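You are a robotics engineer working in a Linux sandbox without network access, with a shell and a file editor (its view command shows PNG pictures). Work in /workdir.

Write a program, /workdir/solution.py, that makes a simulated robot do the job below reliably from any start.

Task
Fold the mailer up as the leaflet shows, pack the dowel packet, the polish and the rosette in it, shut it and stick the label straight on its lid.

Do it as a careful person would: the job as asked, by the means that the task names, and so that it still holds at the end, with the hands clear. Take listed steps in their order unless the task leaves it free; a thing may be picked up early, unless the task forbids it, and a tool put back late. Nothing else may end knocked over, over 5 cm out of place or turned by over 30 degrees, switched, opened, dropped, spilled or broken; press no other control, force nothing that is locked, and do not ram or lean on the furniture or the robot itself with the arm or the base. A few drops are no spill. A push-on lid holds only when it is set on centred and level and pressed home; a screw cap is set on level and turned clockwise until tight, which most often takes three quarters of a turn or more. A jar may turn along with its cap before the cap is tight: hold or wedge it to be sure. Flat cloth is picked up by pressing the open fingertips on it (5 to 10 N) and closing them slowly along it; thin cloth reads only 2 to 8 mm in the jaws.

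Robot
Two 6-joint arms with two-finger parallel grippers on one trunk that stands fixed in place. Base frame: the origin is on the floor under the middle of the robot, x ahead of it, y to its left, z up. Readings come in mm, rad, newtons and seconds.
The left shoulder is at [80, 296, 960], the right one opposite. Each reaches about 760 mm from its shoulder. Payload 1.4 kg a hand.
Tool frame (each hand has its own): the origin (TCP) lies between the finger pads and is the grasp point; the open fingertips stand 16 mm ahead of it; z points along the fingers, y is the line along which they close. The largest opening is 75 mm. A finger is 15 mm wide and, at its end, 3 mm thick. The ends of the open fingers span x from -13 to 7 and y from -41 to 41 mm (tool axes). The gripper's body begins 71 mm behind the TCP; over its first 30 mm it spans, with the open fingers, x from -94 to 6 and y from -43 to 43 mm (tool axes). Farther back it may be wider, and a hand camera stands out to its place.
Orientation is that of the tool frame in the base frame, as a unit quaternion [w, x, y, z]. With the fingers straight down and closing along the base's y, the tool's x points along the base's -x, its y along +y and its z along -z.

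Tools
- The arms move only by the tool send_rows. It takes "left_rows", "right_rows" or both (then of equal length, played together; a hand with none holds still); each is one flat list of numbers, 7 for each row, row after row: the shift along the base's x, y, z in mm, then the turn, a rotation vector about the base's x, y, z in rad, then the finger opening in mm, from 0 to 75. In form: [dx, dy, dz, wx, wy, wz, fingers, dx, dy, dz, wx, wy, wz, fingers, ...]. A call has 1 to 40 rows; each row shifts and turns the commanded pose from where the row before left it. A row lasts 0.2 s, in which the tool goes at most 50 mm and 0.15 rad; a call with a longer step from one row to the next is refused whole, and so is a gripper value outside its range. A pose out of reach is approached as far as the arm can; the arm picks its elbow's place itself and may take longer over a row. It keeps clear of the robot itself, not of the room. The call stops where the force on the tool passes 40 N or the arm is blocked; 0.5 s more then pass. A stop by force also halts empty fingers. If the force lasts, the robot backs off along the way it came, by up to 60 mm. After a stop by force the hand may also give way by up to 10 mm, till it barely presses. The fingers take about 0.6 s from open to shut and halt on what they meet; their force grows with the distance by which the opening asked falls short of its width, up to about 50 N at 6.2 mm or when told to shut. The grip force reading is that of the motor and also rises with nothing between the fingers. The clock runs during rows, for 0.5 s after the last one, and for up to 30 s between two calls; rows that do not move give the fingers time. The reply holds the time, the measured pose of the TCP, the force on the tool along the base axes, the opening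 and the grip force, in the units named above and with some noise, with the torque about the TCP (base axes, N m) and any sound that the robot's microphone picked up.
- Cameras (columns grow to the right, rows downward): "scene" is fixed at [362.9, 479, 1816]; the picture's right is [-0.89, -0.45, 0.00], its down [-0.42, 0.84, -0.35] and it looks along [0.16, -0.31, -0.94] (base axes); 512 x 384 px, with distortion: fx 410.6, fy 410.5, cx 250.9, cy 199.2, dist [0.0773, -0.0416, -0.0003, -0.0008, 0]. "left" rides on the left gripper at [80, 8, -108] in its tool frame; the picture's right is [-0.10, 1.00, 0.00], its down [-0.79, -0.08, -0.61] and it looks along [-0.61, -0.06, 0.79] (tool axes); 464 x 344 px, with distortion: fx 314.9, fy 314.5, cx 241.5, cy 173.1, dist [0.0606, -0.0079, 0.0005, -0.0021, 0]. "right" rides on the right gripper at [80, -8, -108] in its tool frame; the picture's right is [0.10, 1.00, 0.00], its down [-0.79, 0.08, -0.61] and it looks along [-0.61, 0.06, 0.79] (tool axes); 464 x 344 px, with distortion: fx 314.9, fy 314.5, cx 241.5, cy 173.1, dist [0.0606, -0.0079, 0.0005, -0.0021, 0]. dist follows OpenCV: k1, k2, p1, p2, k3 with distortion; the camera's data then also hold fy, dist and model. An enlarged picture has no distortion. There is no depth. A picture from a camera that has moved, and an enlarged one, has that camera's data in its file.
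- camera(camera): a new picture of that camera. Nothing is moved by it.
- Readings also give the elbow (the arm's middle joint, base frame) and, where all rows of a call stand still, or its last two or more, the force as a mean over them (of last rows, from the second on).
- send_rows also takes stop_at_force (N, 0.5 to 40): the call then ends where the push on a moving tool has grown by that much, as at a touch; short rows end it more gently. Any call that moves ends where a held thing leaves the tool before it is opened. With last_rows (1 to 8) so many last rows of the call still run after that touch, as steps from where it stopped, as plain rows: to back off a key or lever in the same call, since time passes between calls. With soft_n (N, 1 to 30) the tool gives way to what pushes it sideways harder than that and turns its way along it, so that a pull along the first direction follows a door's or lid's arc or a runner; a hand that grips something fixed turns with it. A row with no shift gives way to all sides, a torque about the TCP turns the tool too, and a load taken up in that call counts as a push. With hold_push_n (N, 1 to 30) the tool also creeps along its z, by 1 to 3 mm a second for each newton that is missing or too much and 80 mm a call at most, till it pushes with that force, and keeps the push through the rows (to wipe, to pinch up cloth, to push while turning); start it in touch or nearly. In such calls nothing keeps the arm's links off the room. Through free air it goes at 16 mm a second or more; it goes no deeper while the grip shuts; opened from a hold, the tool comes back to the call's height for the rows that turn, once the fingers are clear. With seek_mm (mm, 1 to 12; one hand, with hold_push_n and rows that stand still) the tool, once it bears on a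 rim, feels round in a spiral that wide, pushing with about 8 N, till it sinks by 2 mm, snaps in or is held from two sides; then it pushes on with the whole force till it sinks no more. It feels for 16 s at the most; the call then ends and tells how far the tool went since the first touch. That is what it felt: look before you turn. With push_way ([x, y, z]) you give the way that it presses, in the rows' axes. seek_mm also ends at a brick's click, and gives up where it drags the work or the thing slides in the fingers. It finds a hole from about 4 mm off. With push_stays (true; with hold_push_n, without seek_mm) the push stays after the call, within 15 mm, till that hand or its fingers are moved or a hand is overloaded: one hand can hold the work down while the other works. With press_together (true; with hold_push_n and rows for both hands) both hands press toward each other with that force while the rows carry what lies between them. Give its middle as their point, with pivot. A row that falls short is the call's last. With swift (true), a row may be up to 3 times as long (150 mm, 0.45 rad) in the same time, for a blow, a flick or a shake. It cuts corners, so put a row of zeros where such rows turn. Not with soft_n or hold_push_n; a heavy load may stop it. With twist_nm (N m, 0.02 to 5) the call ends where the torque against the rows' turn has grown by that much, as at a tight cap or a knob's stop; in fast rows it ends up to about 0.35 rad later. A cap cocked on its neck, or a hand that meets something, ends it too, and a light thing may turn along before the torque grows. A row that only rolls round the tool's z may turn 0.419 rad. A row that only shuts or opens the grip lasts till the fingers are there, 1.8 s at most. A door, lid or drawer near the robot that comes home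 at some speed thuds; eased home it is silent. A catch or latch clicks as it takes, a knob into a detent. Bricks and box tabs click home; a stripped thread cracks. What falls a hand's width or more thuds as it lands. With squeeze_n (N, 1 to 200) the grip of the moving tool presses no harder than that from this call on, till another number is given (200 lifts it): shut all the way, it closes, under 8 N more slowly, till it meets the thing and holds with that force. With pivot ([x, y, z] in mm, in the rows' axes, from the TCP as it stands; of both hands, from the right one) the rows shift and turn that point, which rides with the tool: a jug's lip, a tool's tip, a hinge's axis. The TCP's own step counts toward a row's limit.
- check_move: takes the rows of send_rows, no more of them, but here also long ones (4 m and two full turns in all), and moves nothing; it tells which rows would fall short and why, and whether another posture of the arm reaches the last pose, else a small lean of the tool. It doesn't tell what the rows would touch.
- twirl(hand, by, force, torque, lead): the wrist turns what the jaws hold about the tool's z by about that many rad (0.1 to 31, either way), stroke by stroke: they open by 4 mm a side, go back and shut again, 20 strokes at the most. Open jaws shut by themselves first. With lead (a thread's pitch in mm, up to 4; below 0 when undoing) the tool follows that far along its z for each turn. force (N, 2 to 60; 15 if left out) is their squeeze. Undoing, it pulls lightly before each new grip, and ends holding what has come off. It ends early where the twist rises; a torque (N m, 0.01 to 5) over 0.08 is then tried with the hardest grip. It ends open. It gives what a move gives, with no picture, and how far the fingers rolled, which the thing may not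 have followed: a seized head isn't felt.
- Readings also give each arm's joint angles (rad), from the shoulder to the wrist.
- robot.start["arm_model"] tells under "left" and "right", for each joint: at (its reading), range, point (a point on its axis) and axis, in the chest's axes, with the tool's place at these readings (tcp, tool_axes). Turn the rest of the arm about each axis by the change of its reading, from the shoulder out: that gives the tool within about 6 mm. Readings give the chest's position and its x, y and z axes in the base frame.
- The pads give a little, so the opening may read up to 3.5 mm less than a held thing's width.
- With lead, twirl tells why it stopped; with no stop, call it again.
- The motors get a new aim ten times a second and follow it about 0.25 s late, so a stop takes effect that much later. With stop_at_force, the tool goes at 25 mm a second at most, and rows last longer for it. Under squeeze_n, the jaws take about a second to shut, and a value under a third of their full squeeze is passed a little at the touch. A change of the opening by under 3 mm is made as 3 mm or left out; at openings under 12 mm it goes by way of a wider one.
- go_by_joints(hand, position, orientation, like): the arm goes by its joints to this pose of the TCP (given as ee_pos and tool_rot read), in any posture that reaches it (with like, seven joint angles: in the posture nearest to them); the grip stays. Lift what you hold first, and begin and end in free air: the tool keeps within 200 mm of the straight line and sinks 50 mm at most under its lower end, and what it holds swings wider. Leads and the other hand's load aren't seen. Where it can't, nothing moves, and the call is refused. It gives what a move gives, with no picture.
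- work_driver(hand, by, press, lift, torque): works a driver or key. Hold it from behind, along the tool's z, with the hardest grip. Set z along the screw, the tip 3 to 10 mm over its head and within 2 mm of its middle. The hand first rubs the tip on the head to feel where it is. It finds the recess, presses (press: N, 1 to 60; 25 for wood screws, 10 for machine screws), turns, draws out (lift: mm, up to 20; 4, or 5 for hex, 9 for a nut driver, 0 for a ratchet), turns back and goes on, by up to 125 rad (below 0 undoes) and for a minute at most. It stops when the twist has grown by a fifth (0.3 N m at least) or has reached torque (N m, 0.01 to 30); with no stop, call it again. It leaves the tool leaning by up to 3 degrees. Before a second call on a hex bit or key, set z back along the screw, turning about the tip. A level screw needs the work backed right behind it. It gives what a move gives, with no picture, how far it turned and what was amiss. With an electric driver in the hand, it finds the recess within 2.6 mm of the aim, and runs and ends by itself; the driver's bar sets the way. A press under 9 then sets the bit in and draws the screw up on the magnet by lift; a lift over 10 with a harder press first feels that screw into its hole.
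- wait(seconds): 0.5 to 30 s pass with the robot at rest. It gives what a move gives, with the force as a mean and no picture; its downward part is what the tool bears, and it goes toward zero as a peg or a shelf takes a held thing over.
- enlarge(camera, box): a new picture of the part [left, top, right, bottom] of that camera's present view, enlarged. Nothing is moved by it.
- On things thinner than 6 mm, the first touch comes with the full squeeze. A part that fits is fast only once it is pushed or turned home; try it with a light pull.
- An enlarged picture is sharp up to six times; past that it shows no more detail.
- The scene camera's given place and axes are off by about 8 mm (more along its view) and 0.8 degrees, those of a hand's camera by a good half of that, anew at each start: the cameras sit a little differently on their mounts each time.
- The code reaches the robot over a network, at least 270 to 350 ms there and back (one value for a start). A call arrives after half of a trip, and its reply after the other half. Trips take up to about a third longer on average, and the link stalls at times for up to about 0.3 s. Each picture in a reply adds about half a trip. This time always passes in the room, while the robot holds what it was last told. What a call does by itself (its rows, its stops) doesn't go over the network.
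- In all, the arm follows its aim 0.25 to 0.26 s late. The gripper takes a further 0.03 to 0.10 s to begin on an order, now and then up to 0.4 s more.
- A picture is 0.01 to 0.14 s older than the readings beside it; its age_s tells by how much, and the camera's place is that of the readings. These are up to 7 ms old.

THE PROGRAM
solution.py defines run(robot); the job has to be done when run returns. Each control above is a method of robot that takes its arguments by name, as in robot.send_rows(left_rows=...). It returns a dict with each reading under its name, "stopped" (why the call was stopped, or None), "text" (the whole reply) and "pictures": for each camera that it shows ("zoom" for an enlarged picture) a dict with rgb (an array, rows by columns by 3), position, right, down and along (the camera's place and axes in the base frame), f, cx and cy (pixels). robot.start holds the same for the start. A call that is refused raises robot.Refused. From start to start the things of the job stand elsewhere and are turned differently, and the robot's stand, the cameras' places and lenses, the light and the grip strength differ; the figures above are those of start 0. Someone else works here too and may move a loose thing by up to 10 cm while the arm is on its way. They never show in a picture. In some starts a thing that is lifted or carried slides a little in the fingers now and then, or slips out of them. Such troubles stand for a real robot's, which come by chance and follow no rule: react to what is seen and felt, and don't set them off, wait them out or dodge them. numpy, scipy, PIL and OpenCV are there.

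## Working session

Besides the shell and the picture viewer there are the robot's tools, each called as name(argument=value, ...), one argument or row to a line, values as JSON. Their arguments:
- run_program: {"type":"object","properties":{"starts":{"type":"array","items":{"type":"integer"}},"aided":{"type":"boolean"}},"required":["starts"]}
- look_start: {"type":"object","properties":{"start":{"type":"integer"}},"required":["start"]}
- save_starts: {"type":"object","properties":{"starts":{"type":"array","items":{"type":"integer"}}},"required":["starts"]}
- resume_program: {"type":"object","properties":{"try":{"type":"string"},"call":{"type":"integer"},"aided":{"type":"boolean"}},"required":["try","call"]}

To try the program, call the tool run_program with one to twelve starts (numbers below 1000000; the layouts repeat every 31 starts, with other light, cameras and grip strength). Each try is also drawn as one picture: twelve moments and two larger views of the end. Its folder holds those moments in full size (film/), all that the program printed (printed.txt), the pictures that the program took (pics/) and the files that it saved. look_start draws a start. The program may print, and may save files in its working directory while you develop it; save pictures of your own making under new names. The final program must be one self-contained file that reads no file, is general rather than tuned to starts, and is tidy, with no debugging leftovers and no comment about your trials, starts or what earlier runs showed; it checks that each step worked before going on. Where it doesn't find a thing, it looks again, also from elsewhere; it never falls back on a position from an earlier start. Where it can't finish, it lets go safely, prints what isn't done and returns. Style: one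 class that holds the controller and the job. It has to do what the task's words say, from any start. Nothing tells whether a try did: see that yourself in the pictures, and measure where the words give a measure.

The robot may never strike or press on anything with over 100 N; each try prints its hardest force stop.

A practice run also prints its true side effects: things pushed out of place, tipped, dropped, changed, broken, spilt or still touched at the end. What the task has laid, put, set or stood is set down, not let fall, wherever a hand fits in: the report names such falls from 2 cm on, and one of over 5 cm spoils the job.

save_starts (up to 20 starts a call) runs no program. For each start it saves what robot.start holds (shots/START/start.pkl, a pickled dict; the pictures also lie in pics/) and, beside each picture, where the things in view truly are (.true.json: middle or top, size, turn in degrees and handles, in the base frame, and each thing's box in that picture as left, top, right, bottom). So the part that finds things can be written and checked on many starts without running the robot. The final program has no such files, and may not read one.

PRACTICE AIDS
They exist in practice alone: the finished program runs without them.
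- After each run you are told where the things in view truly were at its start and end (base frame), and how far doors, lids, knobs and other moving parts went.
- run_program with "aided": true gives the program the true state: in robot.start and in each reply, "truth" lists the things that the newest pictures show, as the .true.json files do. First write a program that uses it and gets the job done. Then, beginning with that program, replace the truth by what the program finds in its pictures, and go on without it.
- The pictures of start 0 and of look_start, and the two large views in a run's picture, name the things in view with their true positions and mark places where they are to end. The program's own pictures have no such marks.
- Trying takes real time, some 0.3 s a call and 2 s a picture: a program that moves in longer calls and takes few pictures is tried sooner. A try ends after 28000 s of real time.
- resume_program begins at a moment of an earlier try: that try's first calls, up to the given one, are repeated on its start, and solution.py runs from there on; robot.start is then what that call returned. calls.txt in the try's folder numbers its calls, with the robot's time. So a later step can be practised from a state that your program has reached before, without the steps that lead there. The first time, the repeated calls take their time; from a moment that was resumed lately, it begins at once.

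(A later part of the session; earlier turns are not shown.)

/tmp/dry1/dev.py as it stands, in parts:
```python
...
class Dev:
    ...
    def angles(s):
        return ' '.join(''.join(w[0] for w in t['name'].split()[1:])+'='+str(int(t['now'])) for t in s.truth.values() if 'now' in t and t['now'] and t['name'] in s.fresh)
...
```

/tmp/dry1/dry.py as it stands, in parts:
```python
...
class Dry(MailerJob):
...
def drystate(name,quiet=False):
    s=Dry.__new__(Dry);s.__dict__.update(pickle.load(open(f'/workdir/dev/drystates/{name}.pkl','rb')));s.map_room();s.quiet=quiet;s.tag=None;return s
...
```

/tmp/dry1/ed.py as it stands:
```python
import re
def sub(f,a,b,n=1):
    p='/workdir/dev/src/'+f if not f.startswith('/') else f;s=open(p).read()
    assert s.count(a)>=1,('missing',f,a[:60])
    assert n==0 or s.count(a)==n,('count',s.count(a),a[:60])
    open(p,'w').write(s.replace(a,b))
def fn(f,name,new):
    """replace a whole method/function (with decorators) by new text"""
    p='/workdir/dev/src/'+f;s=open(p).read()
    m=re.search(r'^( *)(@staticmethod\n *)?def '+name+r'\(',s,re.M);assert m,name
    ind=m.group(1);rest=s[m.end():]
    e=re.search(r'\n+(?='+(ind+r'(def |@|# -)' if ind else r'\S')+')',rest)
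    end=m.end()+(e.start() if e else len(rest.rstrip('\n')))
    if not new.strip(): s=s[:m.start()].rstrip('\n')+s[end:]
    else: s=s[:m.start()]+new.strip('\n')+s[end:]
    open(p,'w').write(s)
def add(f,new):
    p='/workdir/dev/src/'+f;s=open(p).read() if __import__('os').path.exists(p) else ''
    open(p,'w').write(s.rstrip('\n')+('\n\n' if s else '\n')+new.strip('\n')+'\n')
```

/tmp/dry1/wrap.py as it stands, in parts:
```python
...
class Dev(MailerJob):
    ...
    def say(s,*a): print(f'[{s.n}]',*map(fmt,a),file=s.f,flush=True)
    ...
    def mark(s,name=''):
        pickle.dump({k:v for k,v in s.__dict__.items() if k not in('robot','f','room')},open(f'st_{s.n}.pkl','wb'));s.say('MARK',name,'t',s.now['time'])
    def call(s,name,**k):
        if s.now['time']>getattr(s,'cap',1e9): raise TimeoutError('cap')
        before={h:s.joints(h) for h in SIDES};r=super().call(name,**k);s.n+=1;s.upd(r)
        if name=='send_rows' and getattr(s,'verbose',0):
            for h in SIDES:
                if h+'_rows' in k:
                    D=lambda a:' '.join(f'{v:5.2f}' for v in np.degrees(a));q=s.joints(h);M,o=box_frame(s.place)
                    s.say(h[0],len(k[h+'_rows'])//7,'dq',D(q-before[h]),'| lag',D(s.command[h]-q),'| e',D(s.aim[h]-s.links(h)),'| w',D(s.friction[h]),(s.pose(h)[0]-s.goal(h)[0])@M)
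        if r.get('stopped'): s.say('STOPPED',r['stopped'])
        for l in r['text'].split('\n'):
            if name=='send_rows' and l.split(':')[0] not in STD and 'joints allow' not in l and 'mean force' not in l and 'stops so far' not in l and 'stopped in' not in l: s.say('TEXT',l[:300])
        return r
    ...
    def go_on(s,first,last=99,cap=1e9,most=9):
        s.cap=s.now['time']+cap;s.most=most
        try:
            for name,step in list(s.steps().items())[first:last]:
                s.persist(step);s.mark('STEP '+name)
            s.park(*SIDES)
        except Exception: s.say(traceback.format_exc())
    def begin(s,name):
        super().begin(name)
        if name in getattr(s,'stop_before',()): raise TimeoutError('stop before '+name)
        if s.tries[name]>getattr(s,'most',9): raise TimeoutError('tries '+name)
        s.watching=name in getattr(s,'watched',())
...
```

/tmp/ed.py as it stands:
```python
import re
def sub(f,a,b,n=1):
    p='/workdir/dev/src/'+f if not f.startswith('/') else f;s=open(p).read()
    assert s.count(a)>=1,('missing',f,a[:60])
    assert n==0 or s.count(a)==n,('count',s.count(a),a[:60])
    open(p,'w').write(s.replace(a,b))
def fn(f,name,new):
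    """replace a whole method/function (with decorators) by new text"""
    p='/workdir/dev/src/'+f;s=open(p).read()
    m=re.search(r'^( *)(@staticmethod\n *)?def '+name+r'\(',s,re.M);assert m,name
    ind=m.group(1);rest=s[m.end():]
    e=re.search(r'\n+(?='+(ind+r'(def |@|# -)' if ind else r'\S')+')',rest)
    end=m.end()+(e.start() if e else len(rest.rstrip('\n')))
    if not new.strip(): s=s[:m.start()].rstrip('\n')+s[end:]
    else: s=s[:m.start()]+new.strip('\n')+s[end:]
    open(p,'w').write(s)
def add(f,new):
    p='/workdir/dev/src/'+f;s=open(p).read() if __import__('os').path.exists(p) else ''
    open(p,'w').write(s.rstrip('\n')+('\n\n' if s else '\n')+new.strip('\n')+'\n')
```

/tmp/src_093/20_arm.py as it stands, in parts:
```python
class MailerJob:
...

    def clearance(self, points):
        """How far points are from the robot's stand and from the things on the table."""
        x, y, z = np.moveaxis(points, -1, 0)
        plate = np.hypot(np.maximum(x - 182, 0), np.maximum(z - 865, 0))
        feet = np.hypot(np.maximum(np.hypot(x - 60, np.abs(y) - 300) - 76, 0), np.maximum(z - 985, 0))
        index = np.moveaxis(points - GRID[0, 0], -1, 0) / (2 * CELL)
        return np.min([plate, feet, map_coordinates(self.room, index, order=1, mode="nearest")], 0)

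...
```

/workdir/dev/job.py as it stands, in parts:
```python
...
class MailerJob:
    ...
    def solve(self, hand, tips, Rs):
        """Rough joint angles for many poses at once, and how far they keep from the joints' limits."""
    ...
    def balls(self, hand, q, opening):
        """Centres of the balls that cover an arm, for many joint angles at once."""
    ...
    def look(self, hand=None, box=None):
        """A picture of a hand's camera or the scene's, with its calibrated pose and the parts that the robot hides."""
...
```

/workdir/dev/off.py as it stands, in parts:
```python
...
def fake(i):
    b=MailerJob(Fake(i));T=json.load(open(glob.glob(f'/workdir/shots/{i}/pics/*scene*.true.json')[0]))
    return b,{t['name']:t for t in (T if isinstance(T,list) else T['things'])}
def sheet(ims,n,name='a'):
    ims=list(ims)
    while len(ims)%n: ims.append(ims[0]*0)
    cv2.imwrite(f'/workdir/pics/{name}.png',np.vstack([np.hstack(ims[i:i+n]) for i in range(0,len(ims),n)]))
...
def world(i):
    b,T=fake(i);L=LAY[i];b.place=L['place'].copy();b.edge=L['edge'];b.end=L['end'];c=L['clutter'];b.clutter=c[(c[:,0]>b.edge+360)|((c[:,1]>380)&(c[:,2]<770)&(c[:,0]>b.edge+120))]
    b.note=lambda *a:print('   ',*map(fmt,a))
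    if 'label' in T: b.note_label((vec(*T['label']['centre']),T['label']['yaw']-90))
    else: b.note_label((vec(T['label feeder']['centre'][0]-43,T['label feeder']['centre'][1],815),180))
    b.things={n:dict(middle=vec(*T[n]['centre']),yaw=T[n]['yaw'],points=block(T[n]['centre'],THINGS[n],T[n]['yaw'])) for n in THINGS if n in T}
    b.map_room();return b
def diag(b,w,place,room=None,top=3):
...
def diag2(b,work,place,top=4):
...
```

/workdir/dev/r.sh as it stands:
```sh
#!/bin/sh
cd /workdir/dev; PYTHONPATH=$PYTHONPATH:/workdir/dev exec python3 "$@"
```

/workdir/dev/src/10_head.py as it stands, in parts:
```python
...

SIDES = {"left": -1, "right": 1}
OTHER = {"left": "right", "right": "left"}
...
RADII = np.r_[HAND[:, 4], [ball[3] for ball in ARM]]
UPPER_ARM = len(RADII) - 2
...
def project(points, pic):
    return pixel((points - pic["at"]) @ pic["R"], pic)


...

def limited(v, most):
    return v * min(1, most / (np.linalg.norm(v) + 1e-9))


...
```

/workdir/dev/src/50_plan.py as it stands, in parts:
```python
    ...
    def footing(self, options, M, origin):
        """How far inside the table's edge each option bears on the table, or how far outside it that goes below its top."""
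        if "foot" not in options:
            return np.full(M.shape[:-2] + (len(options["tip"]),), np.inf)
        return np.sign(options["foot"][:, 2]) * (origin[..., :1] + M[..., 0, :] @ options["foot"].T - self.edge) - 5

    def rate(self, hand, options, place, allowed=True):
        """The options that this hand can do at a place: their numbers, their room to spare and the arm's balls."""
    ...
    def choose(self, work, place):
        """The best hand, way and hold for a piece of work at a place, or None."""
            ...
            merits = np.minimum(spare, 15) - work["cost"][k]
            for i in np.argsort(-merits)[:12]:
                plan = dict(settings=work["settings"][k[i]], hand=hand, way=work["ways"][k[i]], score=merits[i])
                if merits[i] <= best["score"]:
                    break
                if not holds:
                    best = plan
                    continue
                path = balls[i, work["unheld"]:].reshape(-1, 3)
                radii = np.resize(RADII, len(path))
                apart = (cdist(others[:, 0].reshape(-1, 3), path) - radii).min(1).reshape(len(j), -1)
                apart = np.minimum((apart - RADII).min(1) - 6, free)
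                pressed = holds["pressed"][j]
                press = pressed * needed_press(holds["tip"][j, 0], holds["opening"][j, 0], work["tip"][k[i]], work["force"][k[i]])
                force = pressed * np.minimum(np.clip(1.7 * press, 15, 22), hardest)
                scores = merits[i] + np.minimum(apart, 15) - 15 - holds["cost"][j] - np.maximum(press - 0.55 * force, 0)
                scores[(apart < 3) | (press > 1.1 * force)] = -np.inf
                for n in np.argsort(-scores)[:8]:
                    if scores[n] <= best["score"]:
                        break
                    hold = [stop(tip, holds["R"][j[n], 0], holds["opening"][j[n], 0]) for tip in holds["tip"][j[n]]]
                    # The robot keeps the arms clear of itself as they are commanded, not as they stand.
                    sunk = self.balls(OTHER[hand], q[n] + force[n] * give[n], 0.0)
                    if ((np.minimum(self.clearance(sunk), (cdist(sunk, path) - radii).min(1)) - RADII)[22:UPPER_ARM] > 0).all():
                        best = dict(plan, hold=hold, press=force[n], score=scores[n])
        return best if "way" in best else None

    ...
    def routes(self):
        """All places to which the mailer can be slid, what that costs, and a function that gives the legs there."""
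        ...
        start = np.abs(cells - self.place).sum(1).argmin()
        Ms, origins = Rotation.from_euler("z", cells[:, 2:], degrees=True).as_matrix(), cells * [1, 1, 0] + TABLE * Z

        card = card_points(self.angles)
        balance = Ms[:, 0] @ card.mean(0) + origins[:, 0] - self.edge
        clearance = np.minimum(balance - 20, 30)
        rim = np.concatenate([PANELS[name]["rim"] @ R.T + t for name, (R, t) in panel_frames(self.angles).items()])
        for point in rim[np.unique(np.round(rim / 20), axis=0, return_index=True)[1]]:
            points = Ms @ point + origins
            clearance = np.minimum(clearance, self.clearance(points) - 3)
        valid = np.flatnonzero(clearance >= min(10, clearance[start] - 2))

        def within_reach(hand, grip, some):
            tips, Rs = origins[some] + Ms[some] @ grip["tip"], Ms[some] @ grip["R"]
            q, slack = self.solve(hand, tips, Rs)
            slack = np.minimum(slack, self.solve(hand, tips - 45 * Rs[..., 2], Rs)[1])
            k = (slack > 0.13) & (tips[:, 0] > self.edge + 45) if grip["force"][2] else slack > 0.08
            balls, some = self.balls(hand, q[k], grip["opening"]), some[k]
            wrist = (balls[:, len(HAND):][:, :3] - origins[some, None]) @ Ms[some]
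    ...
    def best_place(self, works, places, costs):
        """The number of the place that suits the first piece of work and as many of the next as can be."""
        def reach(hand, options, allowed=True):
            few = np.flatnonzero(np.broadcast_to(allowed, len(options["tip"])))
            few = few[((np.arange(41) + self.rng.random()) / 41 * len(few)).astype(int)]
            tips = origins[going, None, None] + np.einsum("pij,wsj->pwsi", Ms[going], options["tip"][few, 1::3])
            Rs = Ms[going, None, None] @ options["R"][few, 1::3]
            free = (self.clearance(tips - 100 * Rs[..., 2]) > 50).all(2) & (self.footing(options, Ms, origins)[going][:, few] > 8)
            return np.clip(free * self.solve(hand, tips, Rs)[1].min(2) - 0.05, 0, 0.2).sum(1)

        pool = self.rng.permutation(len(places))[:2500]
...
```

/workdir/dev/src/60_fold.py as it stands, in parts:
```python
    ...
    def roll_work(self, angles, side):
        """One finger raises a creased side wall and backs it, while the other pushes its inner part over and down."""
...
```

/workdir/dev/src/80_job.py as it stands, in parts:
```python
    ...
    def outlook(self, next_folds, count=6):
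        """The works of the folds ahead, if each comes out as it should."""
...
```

View /workdir/pics/a.png

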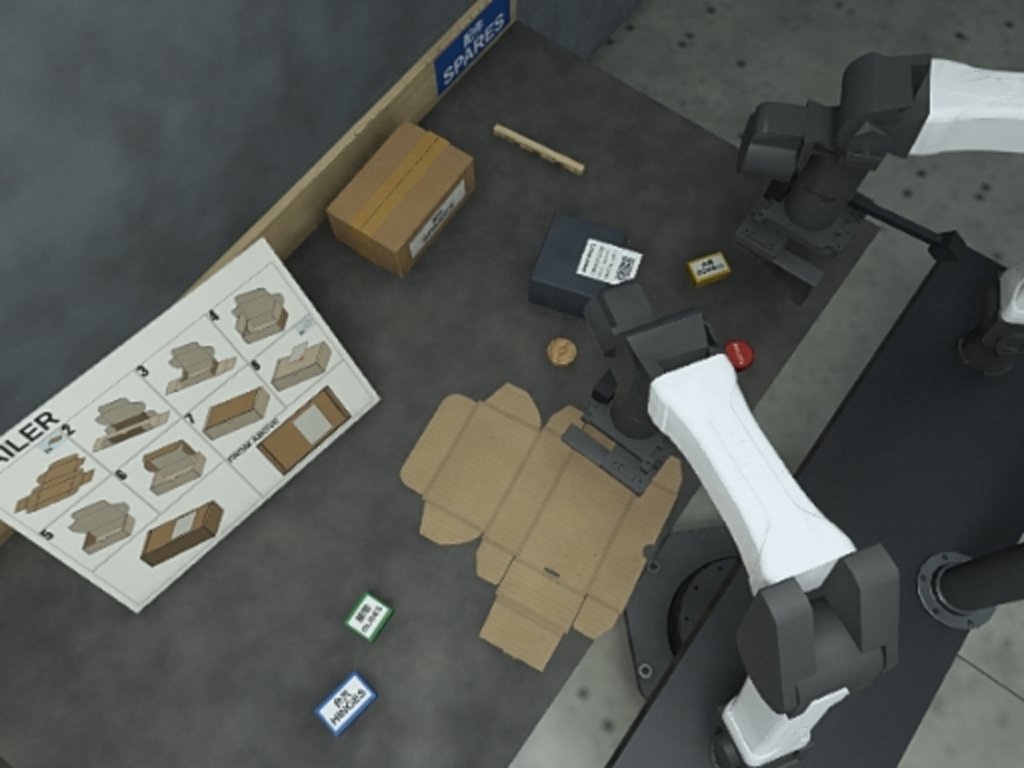

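```bash
cd /workdir/runs; ls 091_start0/film 091_start5/film | head -40; python3 - <<'E'
import cv2,glob,numpy as np
ims=[]
for r in ('091_start5','091_start6','091_start14'):
    im=cv2.imread(f'/workdir/runs/{r}/film.png');print(im.shape);h=im.shape[0];ims.append(im[int(h*.55):])
w=min(i.shape[1] for i in ims)
im=np.vstack([i[:,:w] for i in ims]);cv2.imwrite('/workdir/pics/a.png',cv2.resize(im,None,fx=.75,fy=.75,interpolation=cv2.INTER_AREA))
E
```

```text
091_start0/film:
00_0s.png
01_16s.png
02_28s.png
03_50s.png
04_92s.png
05_122s.png
06_149s.png
07_188s.png
08_256s.png
09_326s.png
10_386s.png
11_455s.png

091_start5/film:
00_0s.png
01_15s.png
02_24s.png
03_47s.png
04_73s.png
05_99s.png
06_126s.png
07_150s.png
08_173s.png
09_212s.png
10_255s.png
11_304s.png
(1000, 1280, 3)
(1000, 1280, 3)
(1000, 1280, 3)
```

View /workdir/pics/a.png

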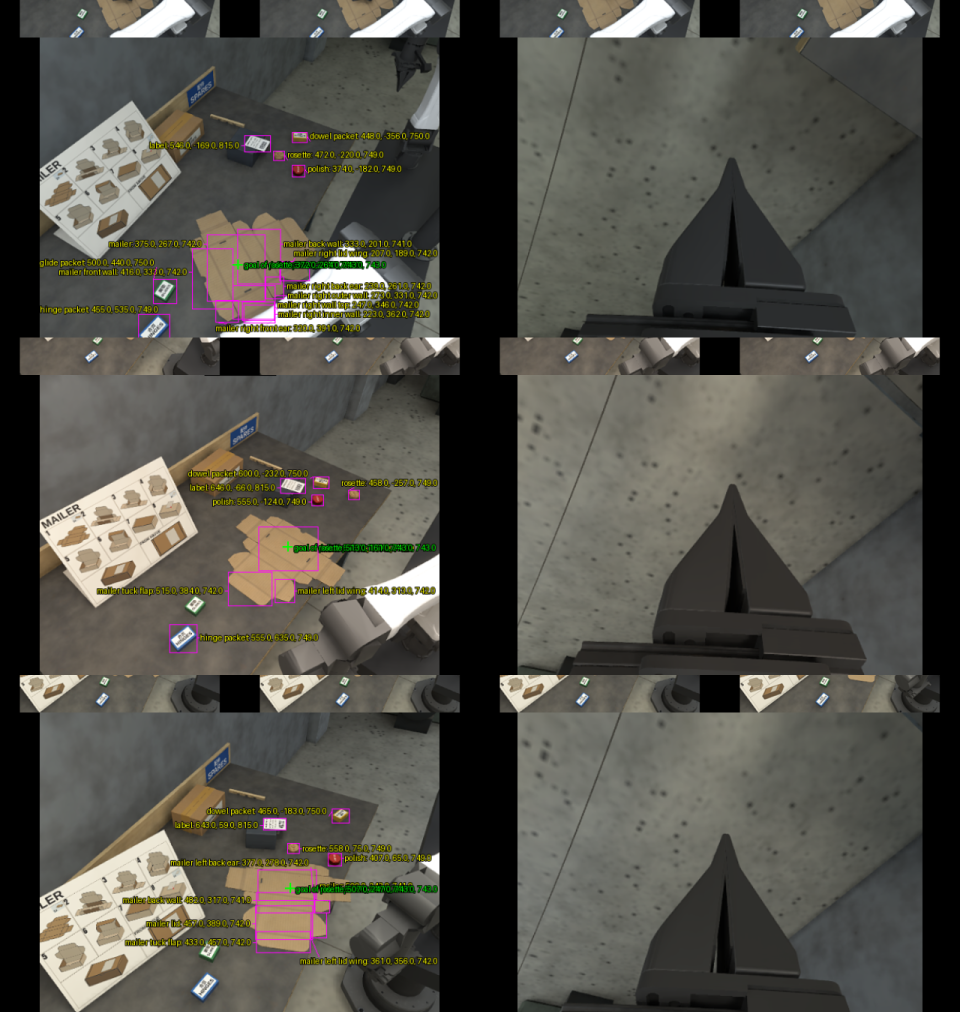

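```bash
cd /workdir/dev; cat > /tmp/x.py <<'E'
from off import *
ims=[]
for i in (4,13,17,28):
    b,T=fake(i);p=b.look();im=cv2.resize((255*(p['rgb']/255.)**.6).astype(np.uint8)[:,:,::-1],None,fx=2,fy=2,interpolation=cv2.INTER_CUBIC).copy()
    print(p['at'])
    for z,c in((865,(0,0,255)),(740,(0,255,0))):
        for y in range(-500,501,100):
            u=project(vec(182,y,z),p);cv2.circle(im,tuple(int(v) for v in (u+.5)*2),2,c,-1)
    for a in range(0,360,20):
        u=project(vec(100*cos(a),100*sin(a),0),p);cv2.circle(im,tuple(int(v) for v in (u+.5)*2),2,(255,255,0),-1)
    ims.append(im[200:,480:])
sheet(ims,2)
E
./r.sh /tmp/x.py
```

```text
[ 277.1  431.4 1843. ]
[ 184.8  -64.4 1912.3]
[ 313.3 -640.6 1631.3]
[ 137.   818.2 1450.7]
```

View /workdir/pics/a.png

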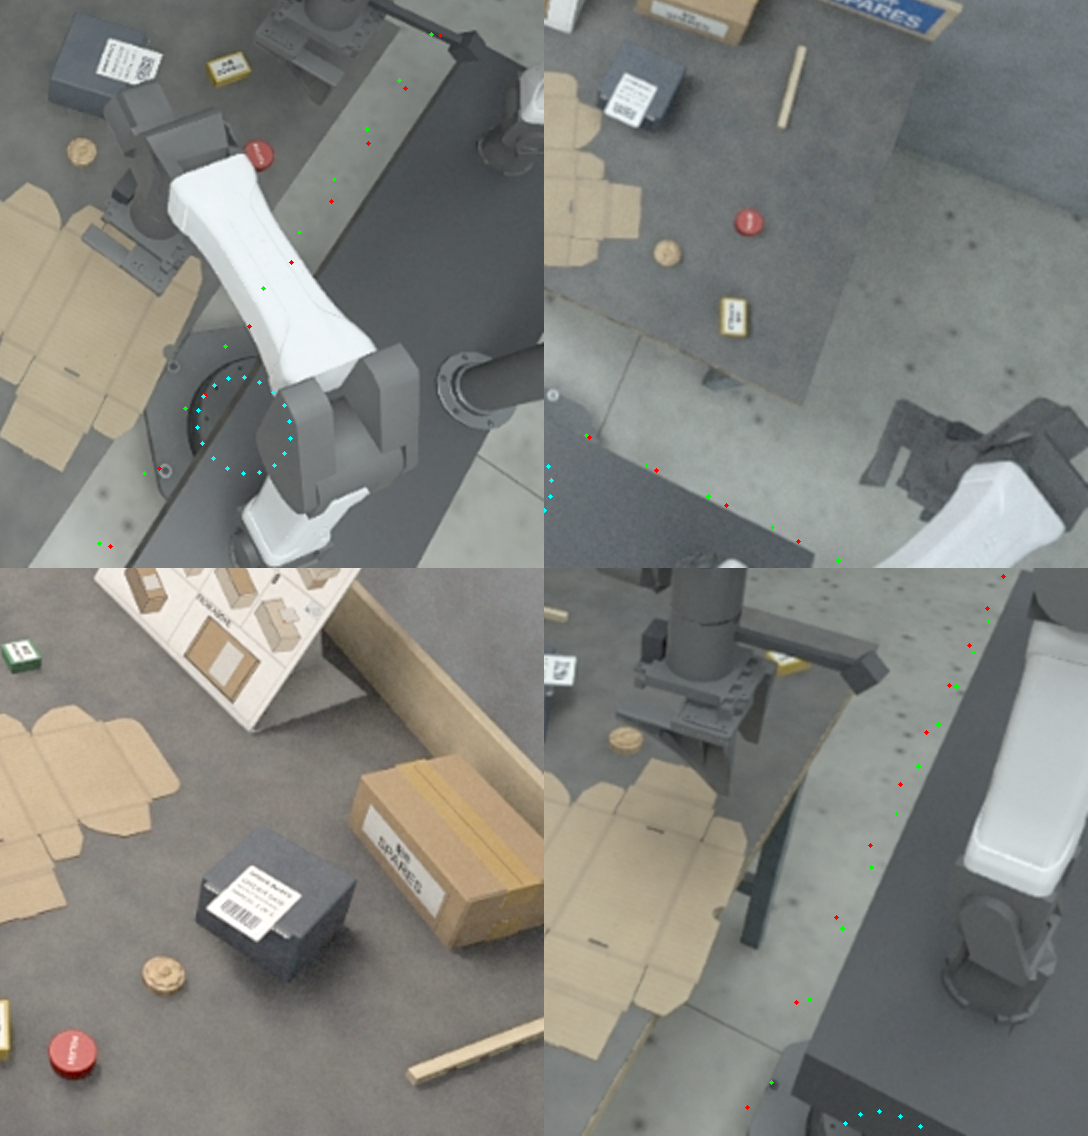

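```bash
cd /workdir/dev; cat > /tmp/p1.py <<'E'
from ed import *
sub('20_arm.py','''    def clearance(self, points):
        """How far points are from the robot's stand and from the things on the table."""
        x, y, z = np.moveaxis(points, -1, 0)
        plate = np.hypot(np.maximum(x - 182, 0), np.maximum(z - 865, 0))''','''    def clearance(self, points, stand=STAND[0]):
        """How far points are from the robot's stand and from the things on the table."""
        x, y, z = np.moveaxis(points, -1, 0)
        plate = np.hypot(np.maximum(x - stand, 0), np.maximum(z - 865, 0))''')
sub('10_head.py','''SIDES = {''','''# How far ahead the robot's stand reaches: for its hands, for raised card, and for flat card, which fits under its plate.
STAND = (182.0, 150.0, 110.0)
SIDES = {''')
sub('50_plan.py','''            points = Ms @ point + origins
            clearance = np.minimum(clearance, self.clearance(points) - 3)
''','''            clearance = np.minimum(clearance, self.clearance(Ms @ point + origins, STAND[1 + (point[2] < 25)]) - 3)
''')
E
python3 /tmp/p1.py && sh build.sh; (timeout 560 ./r.sh dry.py 4 > /tmp/d4.txt 2>&1 &) ; timeout 560 ./r.sh dry.py 10; sleep 45; cat /tmp/d4.txt
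```

```text
10  @1[372, 265, 45]  ltfw:l -12 @1[402, 265, -7]  rtfw:r 11  ltl:l 8 @1[462, 310, 38]  rtbw:l -9 @1[462, 250, -30]  rtfw:r 8 @1[312, 295, 90]  titlbe:r 0  titlfe:r 3  titrbe:l -1  titrfe:l 9  stbwu:r -2  stfwu:l 0  ltlow:r -3 @1[357, 265, 263]  ctlow:l 8  ltrow:r 6  ctrow:r -5  rtlow:l 7 @1[282, 160, 98] @1[282, 130, 90] @1[282, 115, 98] @1[402, 250, 263] FAIL slides []  | 1494s cpu 328
4  @1[343, 134, -179]  ltfw:l -1  rtfw:l 14  ltl:r 14  rtbw:r 7 @1[328, 74, -246]  rtfw:l 0  titlbe:r 4  titlfe:r 11  titrfe:l 14 @1[328, 119, -276]  titrbe:l 15  stbwu:l 10  stfwu:r 6  ltlow:r 12  ctlow:r 9  ltrow:l 12  ctrow:l -1 @1[433, 179, -434]  rtlow:l 6  rtrow:r 10 <futt> <ptdp> <ptp> <ptr>  ftt:l 12  ftlw:l 11  ftrw:r 11  ptti:l 8 <stm> <ttl> <liotl>  :l 15 <pio>  | 1959s cpu 367
```

```bash
cd /workdir/dev; cat > /tmp/x.py <<'E'
from dry import *
b=drystate('10_fail');print(b.edge,b.place,{k:round(v) for k,v in b.angles.items() if v})
w=b.roll_work(b.angles,'right');print(np.sort(w['cost'])[:10],w['gap'].max(),len(w['holds']['tip']))
for p in ([282,160,98],[402,250,263],[357,265,263],[400,150,270],[400,100,250],[350,100,250],[350,200,290]):
    pl=b.choose(w,np.array(p,float));print(p,pl and (pl['score'],pl['hand'],pl['settings']))
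diag(b,w,np.array([402,250,263.]))
print([(n,t['middle'].round()) for n,t in b.things.items()],b.label)
E
./r.sh /tmp/x.py
```

```text
190.40530858967065 [402.16166378 250.0871958  262.74437315] {'front wall': 82, 'back wall': 82, 'lid': 7, 'left front ear': 92, 'right front ear': 92, 'left back ear': 92, 'right back ear': 92, 'left outer wall': 89, 'right outer wall': 18, 'left wall top': 86, 'right wall top': 70, 'left inner wall': 93, 'right inner wall': 3}
[0.5        0.5        1.5        1.5        1.5        1.56363384
 2.5        2.5        2.5        2.5       ] 7.0 296
[282, 160, 98] (np.float64(-32.542293289573145), 'left', (2.5, 0, 0, -25, -1))
[402, 250, 263] (np.float64(-29.354620834043796), 'right', (2.5, 0, 0, -25, -1))
[357, 265, 263] None
[400, 150, 270] None
[400, 100, 250] None
[350, 100, 250] None
[350, 200, 290] None
left 30 (7.0, -12, 5, -35, 1) gap -14.2 stop 2 ball 20 [-78.0, -12.0, -82.0, -1.0, 15.0] at [222.   5.  74.] slack 0.57 stop 6 joint 4
left 22 (4.5, -12, 0, -35, 1) gap -14.2 stop 2 ball 20 [-78.0, -12.0, -82.0, -1.0, 15.0] at [222.   5.  74.] slack 0.5 stop 6 joint 4
left 2 (3.5, -24, 0, -15, 1) gap -14.5 stop 1 ball 20 [-78.0, -12.0, -82.0, -1.0, 15.0] at [221.  30.  65.] slack 0.28 stop 0 joint 3
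  holds for right 0 of 296
right 29 (6.0, -12, 5, -25, -1) gap 11.5 stop 14 ball 9 [-24.0, 5.0, -40.0, 1.0, 10.0] at [101. -51.  52.] slack 0.17 stop 15 joint 5
right 21 (3.5, -12, 0, -25, -1) gap 11.5 stop 14 ball 9 [-24.0, 5.0, -40.0, 1.0, 10.0] at [101. -51.  52.] slack 0.17 stop 15 joint 5
right 45 (5.0, 0, 5, -25, -1) gap 11.7 stop 15 ball 8 [-24.0, -5.0, -40.0, -1.0, 10.0] at [ 81. -39.  57.] slack 0.15 stop 15 joint 5
  holds for left 160 of 296
[('dowel packet', array([ 433., -173.,  750.])), ('polish', array([339., -17., 749.])), ('rosette', array([ 326., -126.,  749.]))] (array([412.,  25., 815.]), -183.0)
```

```bash
cd /workdir/dev; cat > /tmp/x.py <<'E'
from dry import *
b=drystate('10_fail')
w=b.roll_work(b.angles,'right')
for i in np.argsort(w['cost']):
    if w['settings'][i][2]==0: print(w['settings'][i],w['gap'][i].round(1),end=' | ')
print()
place=np.array([402,250,263.])
k,sp,_=b.rate('right',w,place);print([(w['settings'][i],s.round(1)) for i,s in zip(k,sp)])
diag2(b,w,place)
E
./r.sh /tmp/x.py
```

```text
(0.5, 0, 0, -5, -1) 7.0 | (0.5, 0, 0, -5, 1) 7.0 | (1.5, -12, 0, -5, 1) 7.0 | (1.5, 0, 0, -15, 1) 7.0 | (1.5, 12, 0, -5, -1) 7.0 | (1.5, -12, 0, -5, -1) 6.7 | (2.5, -24, 0, -5, 1) 7.0 | (2.5, -12, 0, -15, 1) 7.0 | (2.5, 12, 0, -15, -1) 7.0 | (2.5, 0, 0, -25, 1) 7.0 | (2.5, 12, 0, -15, 1) 7.0 | (3.5, -12, 0, -25, 1) 7.0 | (3.5, 12, 0, -25, 1) 7.0 | (3.5, -24, 0, -15, 1) 7.0 | (3.5, 0, 0, -35, 1) 7.0 | (4.5, -24, 0, -25, 1) 7.0 | (4.5, 12, 0, -35, 1) 7.0 | (4.5, -12, 0, -35, 1) 7.0 | (1.5, 0, 0, -15, -1) 4.4 | (1.5, 12, 0, -5, 1) 3.9 | (3.5, 12, 0, -25, -1) 3.4 | (5.5, -24, 0, -35, 1) 3.0 | (2.5, -12, 0, -15, -1) 1.8 | (3.5, -24, 0, -15, -1) 1.2 | (3.5, 0, 0, -35, -1) 1.1 | (2.5, 0, 0, -25, -1) 0.9 | (5.5, -24, 0, -35, -1) 1.0 | (4.5, 12, 0, -35, -1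) 0.8 | (3.5, -12, 0, -25, -1) 0.7 | (2.5, -24, 0, -5, -1) 0.6 | (4.5, -12, 0, -35, -1) 0.7 | (4.5, -24, 0, -25, -1) 0.5 | 
[((4.5, -24, 0, -25, -1), np.float64(8.8)), ((7.0, -24, 5, -25, -1), np.float64(8.8)), ((3.5, -12, 0, -25, -1), np.float64(11.5)), ((6.0, -12, 5, -25, -1), np.float64(11.5)), ((2.5, 0, 0, -25, -1), np.float64(11.7)), ((5.0, 0, 5, -25, -1), np.float64(11.7)), ((4.5, 12, 0, -35, -1), np.float64(3.3)), ((7.0, 12, 5, -35, -1), np.float64(3.3))]
right (2.5, 0, 0, -25, -1) apart 48.5 holder ball 22 worker stop,ball (np.int64(14), np.int64(40)) press 38.3 3.7 [-90.  -6.  42.] [ 0.    0.34 -0.94]
right (5.0, 0, 5, -25, -1) apart 48.5 holder ball 22 worker stop,ball (np.int64(14), np.int64(40)) press 37.4 3.7 [-90.  -6.  42.] [ 0.    0.34 -0.94]
right (3.5, -12, 0, -25, -1) apart 56.3 holder ball 22 worker stop,ball (np.int64(14), np.int64(40)) press 38.3 3.8 [-90.  -6.  42.] [ 0.    0.34 -0.94]
right (6.0, -12, 5, -25, -1) apart 56.3 holder ball 22 worker stop,ball (np.int64(14), np.int64(40)) press 37.4 3.8 [-90.  -6.  42.] [ 0.    0.34 -0.94]
```

```bash
cd /workdir/dev; cat > /tmp/x.py <<'E'
from dry import *
b=drystate('10_fail')
w=b.roll_work(b.angles,'right')
places,costs,fl=b.routes();print(len(places));T=cKDTree(np.c_[places[:,:2],3*(places[:,2]%360)])
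for yaw in range(0,360,30):
    s=f'{yaw:4d} '
    for x in (300,360,420,480):
        for y in (130,200,270,340):
            p=np.array([x,y,yaw],float);pl=b.choose(w,p)
            s+=(f"{pl['hand'][0]}{pl['score']:3.0f}" if pl else '   .')+(' ' if T.query([x,y,3*yaw])[0]<20 else 'x')
        s+=' | '
    print(s,flush=True)
E
./r.sh /tmp/x.py
```

```text
12240
   0    .x   .    .    .  |    .x   .    .    .  |    .x   .    .    .  |    .x   .    .    .  | 
  30    .    .    .    .  |    .x   .    .    .  |    .x   .    .    .  |    .x   .    .    .  | 
  60    .    .    .    .  |    .x   .    .    .  |    .x   .x   .    .  |    .x   .x   .    .  | 
  90 l-35 l-34    .    .  |    .x   .    .    .  |    .x   .    .    .  |    .x   .x   .    .  | 
 120 l-42    .    .    .  |    .x   .    .    .  |    .x   .x   .    .  |    .x   .x   .    .  | 
 150    .x   .x   .x   .x |    .x   .    .    .  |    .x   .    .    .  |    .x   .    .    .  | 
 180    .x   .    .    .  |    .x   .    .    .  |    .x   .    .    .  |    .x   .    .    .  | 
 210    .x   .x   .x   .x |    .x   .    .    .  |    .x   .    .    .  |    .x   .x   .    .  | 
 240    .    .    .    .  |    .x   .    .    .  |    .x   .x   .    .  |    .x   .x   .    .  | 
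 270    .x   .    .    .  |    .x   .xr-31    .  |    .x   .x   .    .  |    .x   .x   .    .  | 
 300    .x   .x   .    .  |    .x   .x   .    .  |    .x   .x   .    .  |    .x   .x   .    .  | 
 330    .x   .x   .    .  |    .x   .x   .    .  |    .x   .x   .    .  |    .x   .    .    .  | 
```

```bash
cd /workdir/dev; cat > /tmp/x.py <<'E'
from dry import *
b=drystate('10_fail')
w=b.roll_work(b.angles,'right')
good=w['cost']<9
w2={**w,**{k:w[k][good] for k in('tip','R','opening','force','cost')},'settings':[s for s,g in zip(w['settings'],good) if g]}
for p in ((480,200,180),(480,200,150),(420,200,120),(360,200,90),(420,270,285),(450,200,210)):
    print(p);diag(b,w2,np.array(p,float),top=1)
E
./r.sh /tmp/x.py | cut -c1-200
```

```text
(480, 200, 180)
left 0 (2.5, -24, 0, -5, 1) gap -5.1 stop 12 ball 40 (2, 1.0, 64, 44) at [ 52.  23. 212.] slack 0.13 stop 0 joint 2
  holds for right 0 of 296
right 7 (1.5, -12, 0, -5, -1) gap -15.1 stop 14 ball 26 [-44.0, -40.0, -101.0, 0.0, 17.0] at [120.  57. 109.] slack -0.3 stop 0 joint 2
  holds for left 111 of 296
(480, 200, 150)
left 27 (1.5, 12, 0, -5, -1) gap -4.6 stop 12 ball 38 [58.0, 0.0, -130.0, 0.0, 13.0] at [103.  58. 150.] slack 0.4 stop 0 joint 2
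  holds for right 0 of 296
right 7 (1.5, -12, 0, -5, -1) gap -28.2 stop 14 ball 40 (2, 1.0, 64, 44) at [ 94.  61. 181.] slack -0.3 stop 0 joint 3
  holds for left 68 of 296
(420, 200, 120)
left 27 (1.5, 12, 0, -5, -1) gap -4.6 stop 12 ball 38 [58.0, 0.0, -130.0, 0.0, 13.0] at [103.  58. 150.] slack 0.58 stop 16 joint 3
  holds for right 0 of 296
right 23 (3.0, 0, 5, -5, -1) gap -41.6 stop 11 ball 40 (2, 1.0, 64, 44) at [ 36.  63. 173.] slack -0.48 stop 6 joint 3
  holds for left 46 of 296
(360, 200, 90)
left 27 (1.5, 12, 0, -5, -1) gap -4.6 stop 12 ball 38 [58.0, 0.0, -130.0, 0.0, 13.0] at [103.  58. 150.] slack 0.24 stop 0 joint 3
  holds for right 2 of 296
right 12 (4.0, -12, 5, -5, -1) gap -43.3 stop 5 ball 40 (2, 1.0, 64, 44) at [-37.  60. 131.] slack -0.62 stop 6 joint 3
  holds for left 58 of 296
(420, 270, 285)
left 30 (3.5, 12, 0, -25, 1) gap -17.0 stop 2 ball 18 [-44.0, -12.0, -80.0, -1.0, 15.0] at [207.  18.  59.] slack -0.19 stop 0 joint 3
  holds for right 0 of 296
right 15 (7.0, -12, 5, -35, 1) gap -19.0 stop 1 ball 22 [-9.0, -40.0, -101.0, 0.0, 17.0] at [206. -63.  63.] slack -0.11 stop 14 joint 2
  holds for left 155 of 296
(450, 200, 210)
left 31 (4.5, 12, 0, -35, 1) gap 3.2 stop 0 ball 39 [84.0, 0.0, -127.0, 0.0, 26.0] at [ 184. -158.   98.] slack 0.19 stop 0 joint 2
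  holds for right 0 of 296
right 0 (2.5, -24, 0, -5, 1) gap -16.2 stop 14 ball 32 [-78.0, 14.0, -101.0, 0.0, 17.0] at [104.  58. 129.] slack -0.3 stop 9 joint 5
  holds for left 190 of 296
```

```bash
cd /workdir/dev; cat > /tmp/x.py <<'E'
from dry import *
for i in range(31):
    b=world(i);print(i,round(b.edge),b.place.round(),b.label[0][:2].round(),round(b.label[1])%360,b.feeder[:,:2].min(0).round(),b.feeder[:,:2].max(0).round())
E
./r.sh /tmp/x.py | cut -c1-200 | sort -k2 -n
```

```text
11 185 [ 466.   89. -127.] [ 375. -181.] 172 [ 331. -254.] [ 485. -120.]
10 190 [402. 280.  -7.] [412.  25.] 177 [370. -39.] [518.  85.]
16 196 [ 445.  209. -136.] [ 340. -133.] 208 [ 291. -193.] [459. -33.]
5 234 [376. 270. 148.] [ 546. -169.] 186 [ 503. -229.] [ 655. -100.]
1 240 [ 379.  299. -122.] [530.  -8.] 200 [482. -69.] [647.  83.]
27 240 [386. 337. -83.] [497.  44.] 206 [448. -16.] [615. 142.]
23 242 [ 414.  219. -105.] [542. -36.] 164 [ 495. -121.] [657.  25.]
29 243 [ 415.  227. -104.] [503.  -4.] 164 [456. -89.] [618.  57.]
20 244 [ 452.   93. -108.] [ 587. -159.] 211 [ 537. -218.] [706. -55.]
3 247 [ 510.  268. -115.] [520.  20.] 155 [471. -77.] [638.  81.]
4 251 [358. 164. -81.] [ 533. -146.] 198 [ 486. -207.] [649. -58.]
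25 262 [488. 314.  68.] [558.  12.] 148 [508. -93.] [677.  71.]
12 280 [ 434.  270. -122.] [590. -43.] 204 [ 541. -104.] [708.  53.]
18 291 [450. 153. -80.] [ 477. -132.] 193 [ 431. -193.] [591. -51.]
28 292 [395. 268. -82.] [633.  67.] 207 [584.   7.] [752. 166.]
7 292 [378. 279. -87.] [571.  14.] 147 [521. -92.] [690.  73.]
26 294 [459. 131. -45.] [ 576. -131.] 210 [ 526. -191.] [695. -28.]
19 295 [ 458.  162. -101.] [528. -49.] 142 [ 478. -159.] [645.   8.]
2 296 [449. 173.  31.] [ 596. -130.] 195 [ 550. -191.] [711. -46.]
30 297 [463. 231. -93.] [577.  14.] 181 [536. -45.] [681.  75.]
8 298 [ 457.  168. -176.] [ 565. -171.] 184 [ 523. -231.] [ 672. -105.]
15 299 [434. 345. 154.] [596. -12.] 172 [552. -85.] [706.  49.]
22 301 [505. 170. 159.] [ 562. -177.] 171 [ 518. -251.] [ 673. -116.]
21 344 [497. 197. -72.] [624. -73.] 189 [ 580. -134.] [735.   1.]
14 345 [ 464.  343. -102.] [643.  60.] 203 [594.  -1.] [761. 155.]
6 346 [479. 314. -74.] [646. -66.] 194 [ 600. -127.] [760.  16.]
13 349 [466. 158. -70.] [689.  54.] 178 [648.  -9.] [794. 114.]
9 349 [ 497.  270. -110.] [675. -72.] 150 [ 625. -175.] [794. -12.]
0 351 [442. 272. -89.] [571.  46.] 150 [521. -57.] [690. 106.]
24 394 [480. 202. -91.] [727. -40.] 195 [ 681. -101.] [842.  44.]
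17 399 [521. 286. -86.] [745. -17.] 212 [695. -76.] [864.  88.]
```

```bash
cd /workdir/dev; python3 - <<'E'
s=open('wrap.py').read()
s=s.replace("""        if s.now['time']>getattr(s,'cap',1e9): raise TimeoutError('cap')
""","""        if s.now['time']>getattr(s,'cap',1e9): raise TimeoutError('cap')
        if s.n%10==0 and len(glob.glob('/workdir/dev/dead/*'))>=getattr(s,'quorum',lambda t:99)(s.now['time']): raise TimeoutError('quorum')
""")
s=s.replace("""        except Exception: s.say(traceback.format_exc())
""","""        except Exception:
            s.say(traceback.format_exc());open(f'/workdir/dev/dead/{os.getpid()}_{time.time()}','w')
            try: s.cap=1e9;s.quorum=lambda t:99;s.look()
            except Exception: pass
""")
s=s.replace("if k not in('robot','f','room')},open(f'st_","if k not in('robot','f','room','quorum')},open(f'st_")
open('wrap.py','w').write(s)
E
mkdir -p dead; rm -f dead/*; cat > /workdir/solution.py <<'E'
import os
os.environ["OMP_NUM_THREADS"]=os.environ["OPENBLAS_NUM_THREADS"]="1"
import sys
sys.path.insert(0,'/workdir/dev')
from wrap import *
cv2.setNumThreads(1)
def run(robot):
    b=Dev(robot);b.quorum=lambda t:8 if t<1600 else 10
    b.go_on(0,cap=4000,most=4)
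E
df -h /workdir | tail -1; du -sh /workdir/runs; free -m
```

```text
/dev/vda        252G  4.1G   78G   6% /
2.3G	/workdir/runs
               total        used        free      shared  buff/cache   available
Mem:            3984         344        3444          13         431        3640
Swap:              0           0           0
```

```bash
cd /workdir/dev; cat > /tmp/x.py <<'E'
from dry import *
import resource
rss=lambda:resource.getrusage(resource.RUSAGE_SELF).ru_maxrss//1024
b=drystate('10_fail');print(rss())
t=time.time();places,costs,fl=b.routes();print(len(places),rss(),time.time()-t)
b=Dry(world(1));t=time.time();places,costs,fl=b.routes();print(len(places),rss(),time.time()-t)
t=time.time();w=b.outlook(b.next_folds);print(rss(),time.time()-t);b.best_place(w,places,costs);print(rss(),time.time()-t)
E
./r.sh /tmp/x.py
```

```text
177
12240 237 3.2162554264068604
2968 268 1.7559490203857422
275 20.904558181762695
377 37.20535159111023
```

```bash
cd /workdir/dev; cat > /tmp/p1.py <<'E'
from ed import *
sub('50_plan.py','''            tips = origins[going, None, None] + np.einsum("pij,wsj->pwsi", Ms[going], options["tip"][few, 1::3])
            Rs = Ms[going, None, None] @ options["R"][few, 1::3]
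            free = (self.clearance(tips - 100 * Rs[..., 2]) > 50).all(2) & (self.footing(options, Ms, origins)[going][:, few] > 8)
            return np.clip(free * self.solve(hand, tips, Rs)[1].min(2) - 0.05, 0, 0.2).sum(1)
''','''            total, footing = 0, self.footing({key: options[key][few] for key in {"tip", "foot"} & set(options)}, Ms[going], origins[going])
            for n, firm in zip(few, footing.T > 8):
                tips = origins[going, None] + options["tip"][n, 1::3] @ Ms[going].swapaxes(1, 2)
                Rs = Ms[going, None] @ options["R"][n, 1::3]
                free = firm & (self.clearance(tips - 100 * Rs[..., 2]) > 50).all(1)
                total += np.clip(free * self.solve(hand, tips, Rs)[1].min(1) - 0.05, 0, 0.2)
            return total
''')
E
python3 /tmp/p1.py && sh build.sh; ./r.sh /tmp/x.py
```

```text
177
12240 238 2.920628070831299
2968 268 2.0936174392700195
275 22.020941734313965
390 37.59723448753357
```

```bash
cd /workdir/dev; cat > /tmp/p1.py <<'E'
from ed import *
sub('50_plan.py','''                path = balls[i, work["unheld"]:].reshape(-1, 3)
                radii = np.resize(RADII, len(path))
                apart = (cdist(others[:, 0].reshape(-1, 3), path) - radii).min(1).reshape(len(j), -1)
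                apart = np.minimum((apart - RADII).min(1) - 6, free)
''','''                path = balls[i, work["unheld"]:]
                apart = np.minimum(gaps_between(others[:, 0], path).min(1) - 6, free)
''')
sub('50_plan.py','''(np.minimum(self.clearance(sunk), (cdist(sunk, path) - radii).min(1)) - RADII)[22:UPPER_ARM] > 0).all()''','''np.minimum(self.clearance(sunk) - RADII, gaps_between(sunk, path))[22:UPPER_ARM].min() > 0''')
sub('50_plan.py','if (np.minimum(self.clearance(sunk)','if np.minimum(self.clearance(sunk)')
sub('10_head.py','''def limited(v, most):''','''def gaps_between(balls, path):
    """How near each ball of an arm, in one or many postures, comes to those of another arm along its path."""
    distances = [(cdist(other, balls.reshape(-1, 3)) - RADII[:, None]).min(0) for other in path]
    return np.min(distances, 0).reshape(balls.shape[:-1]) - RADII


def limited(v, most):''')
E
python3 /tmp/p1.py && sh build.sh; grep -n "sunk" src/50_plan.py;  ./r.sh /tmp/x.py
```

```text
130:                    sunk = self.balls(OTHER[hand], q[n] + force[n] * give[n], 0.0)
131:                    if np.minimum(self.clearance(sunk) - RADII, gaps_between(sunk, path))[22:UPPER_ARM].min() > 0:
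177
12240 238 2.804901361465454
2968 268 1.6116831302642822
276 22.210498094558716
276 35.95247769355774
```

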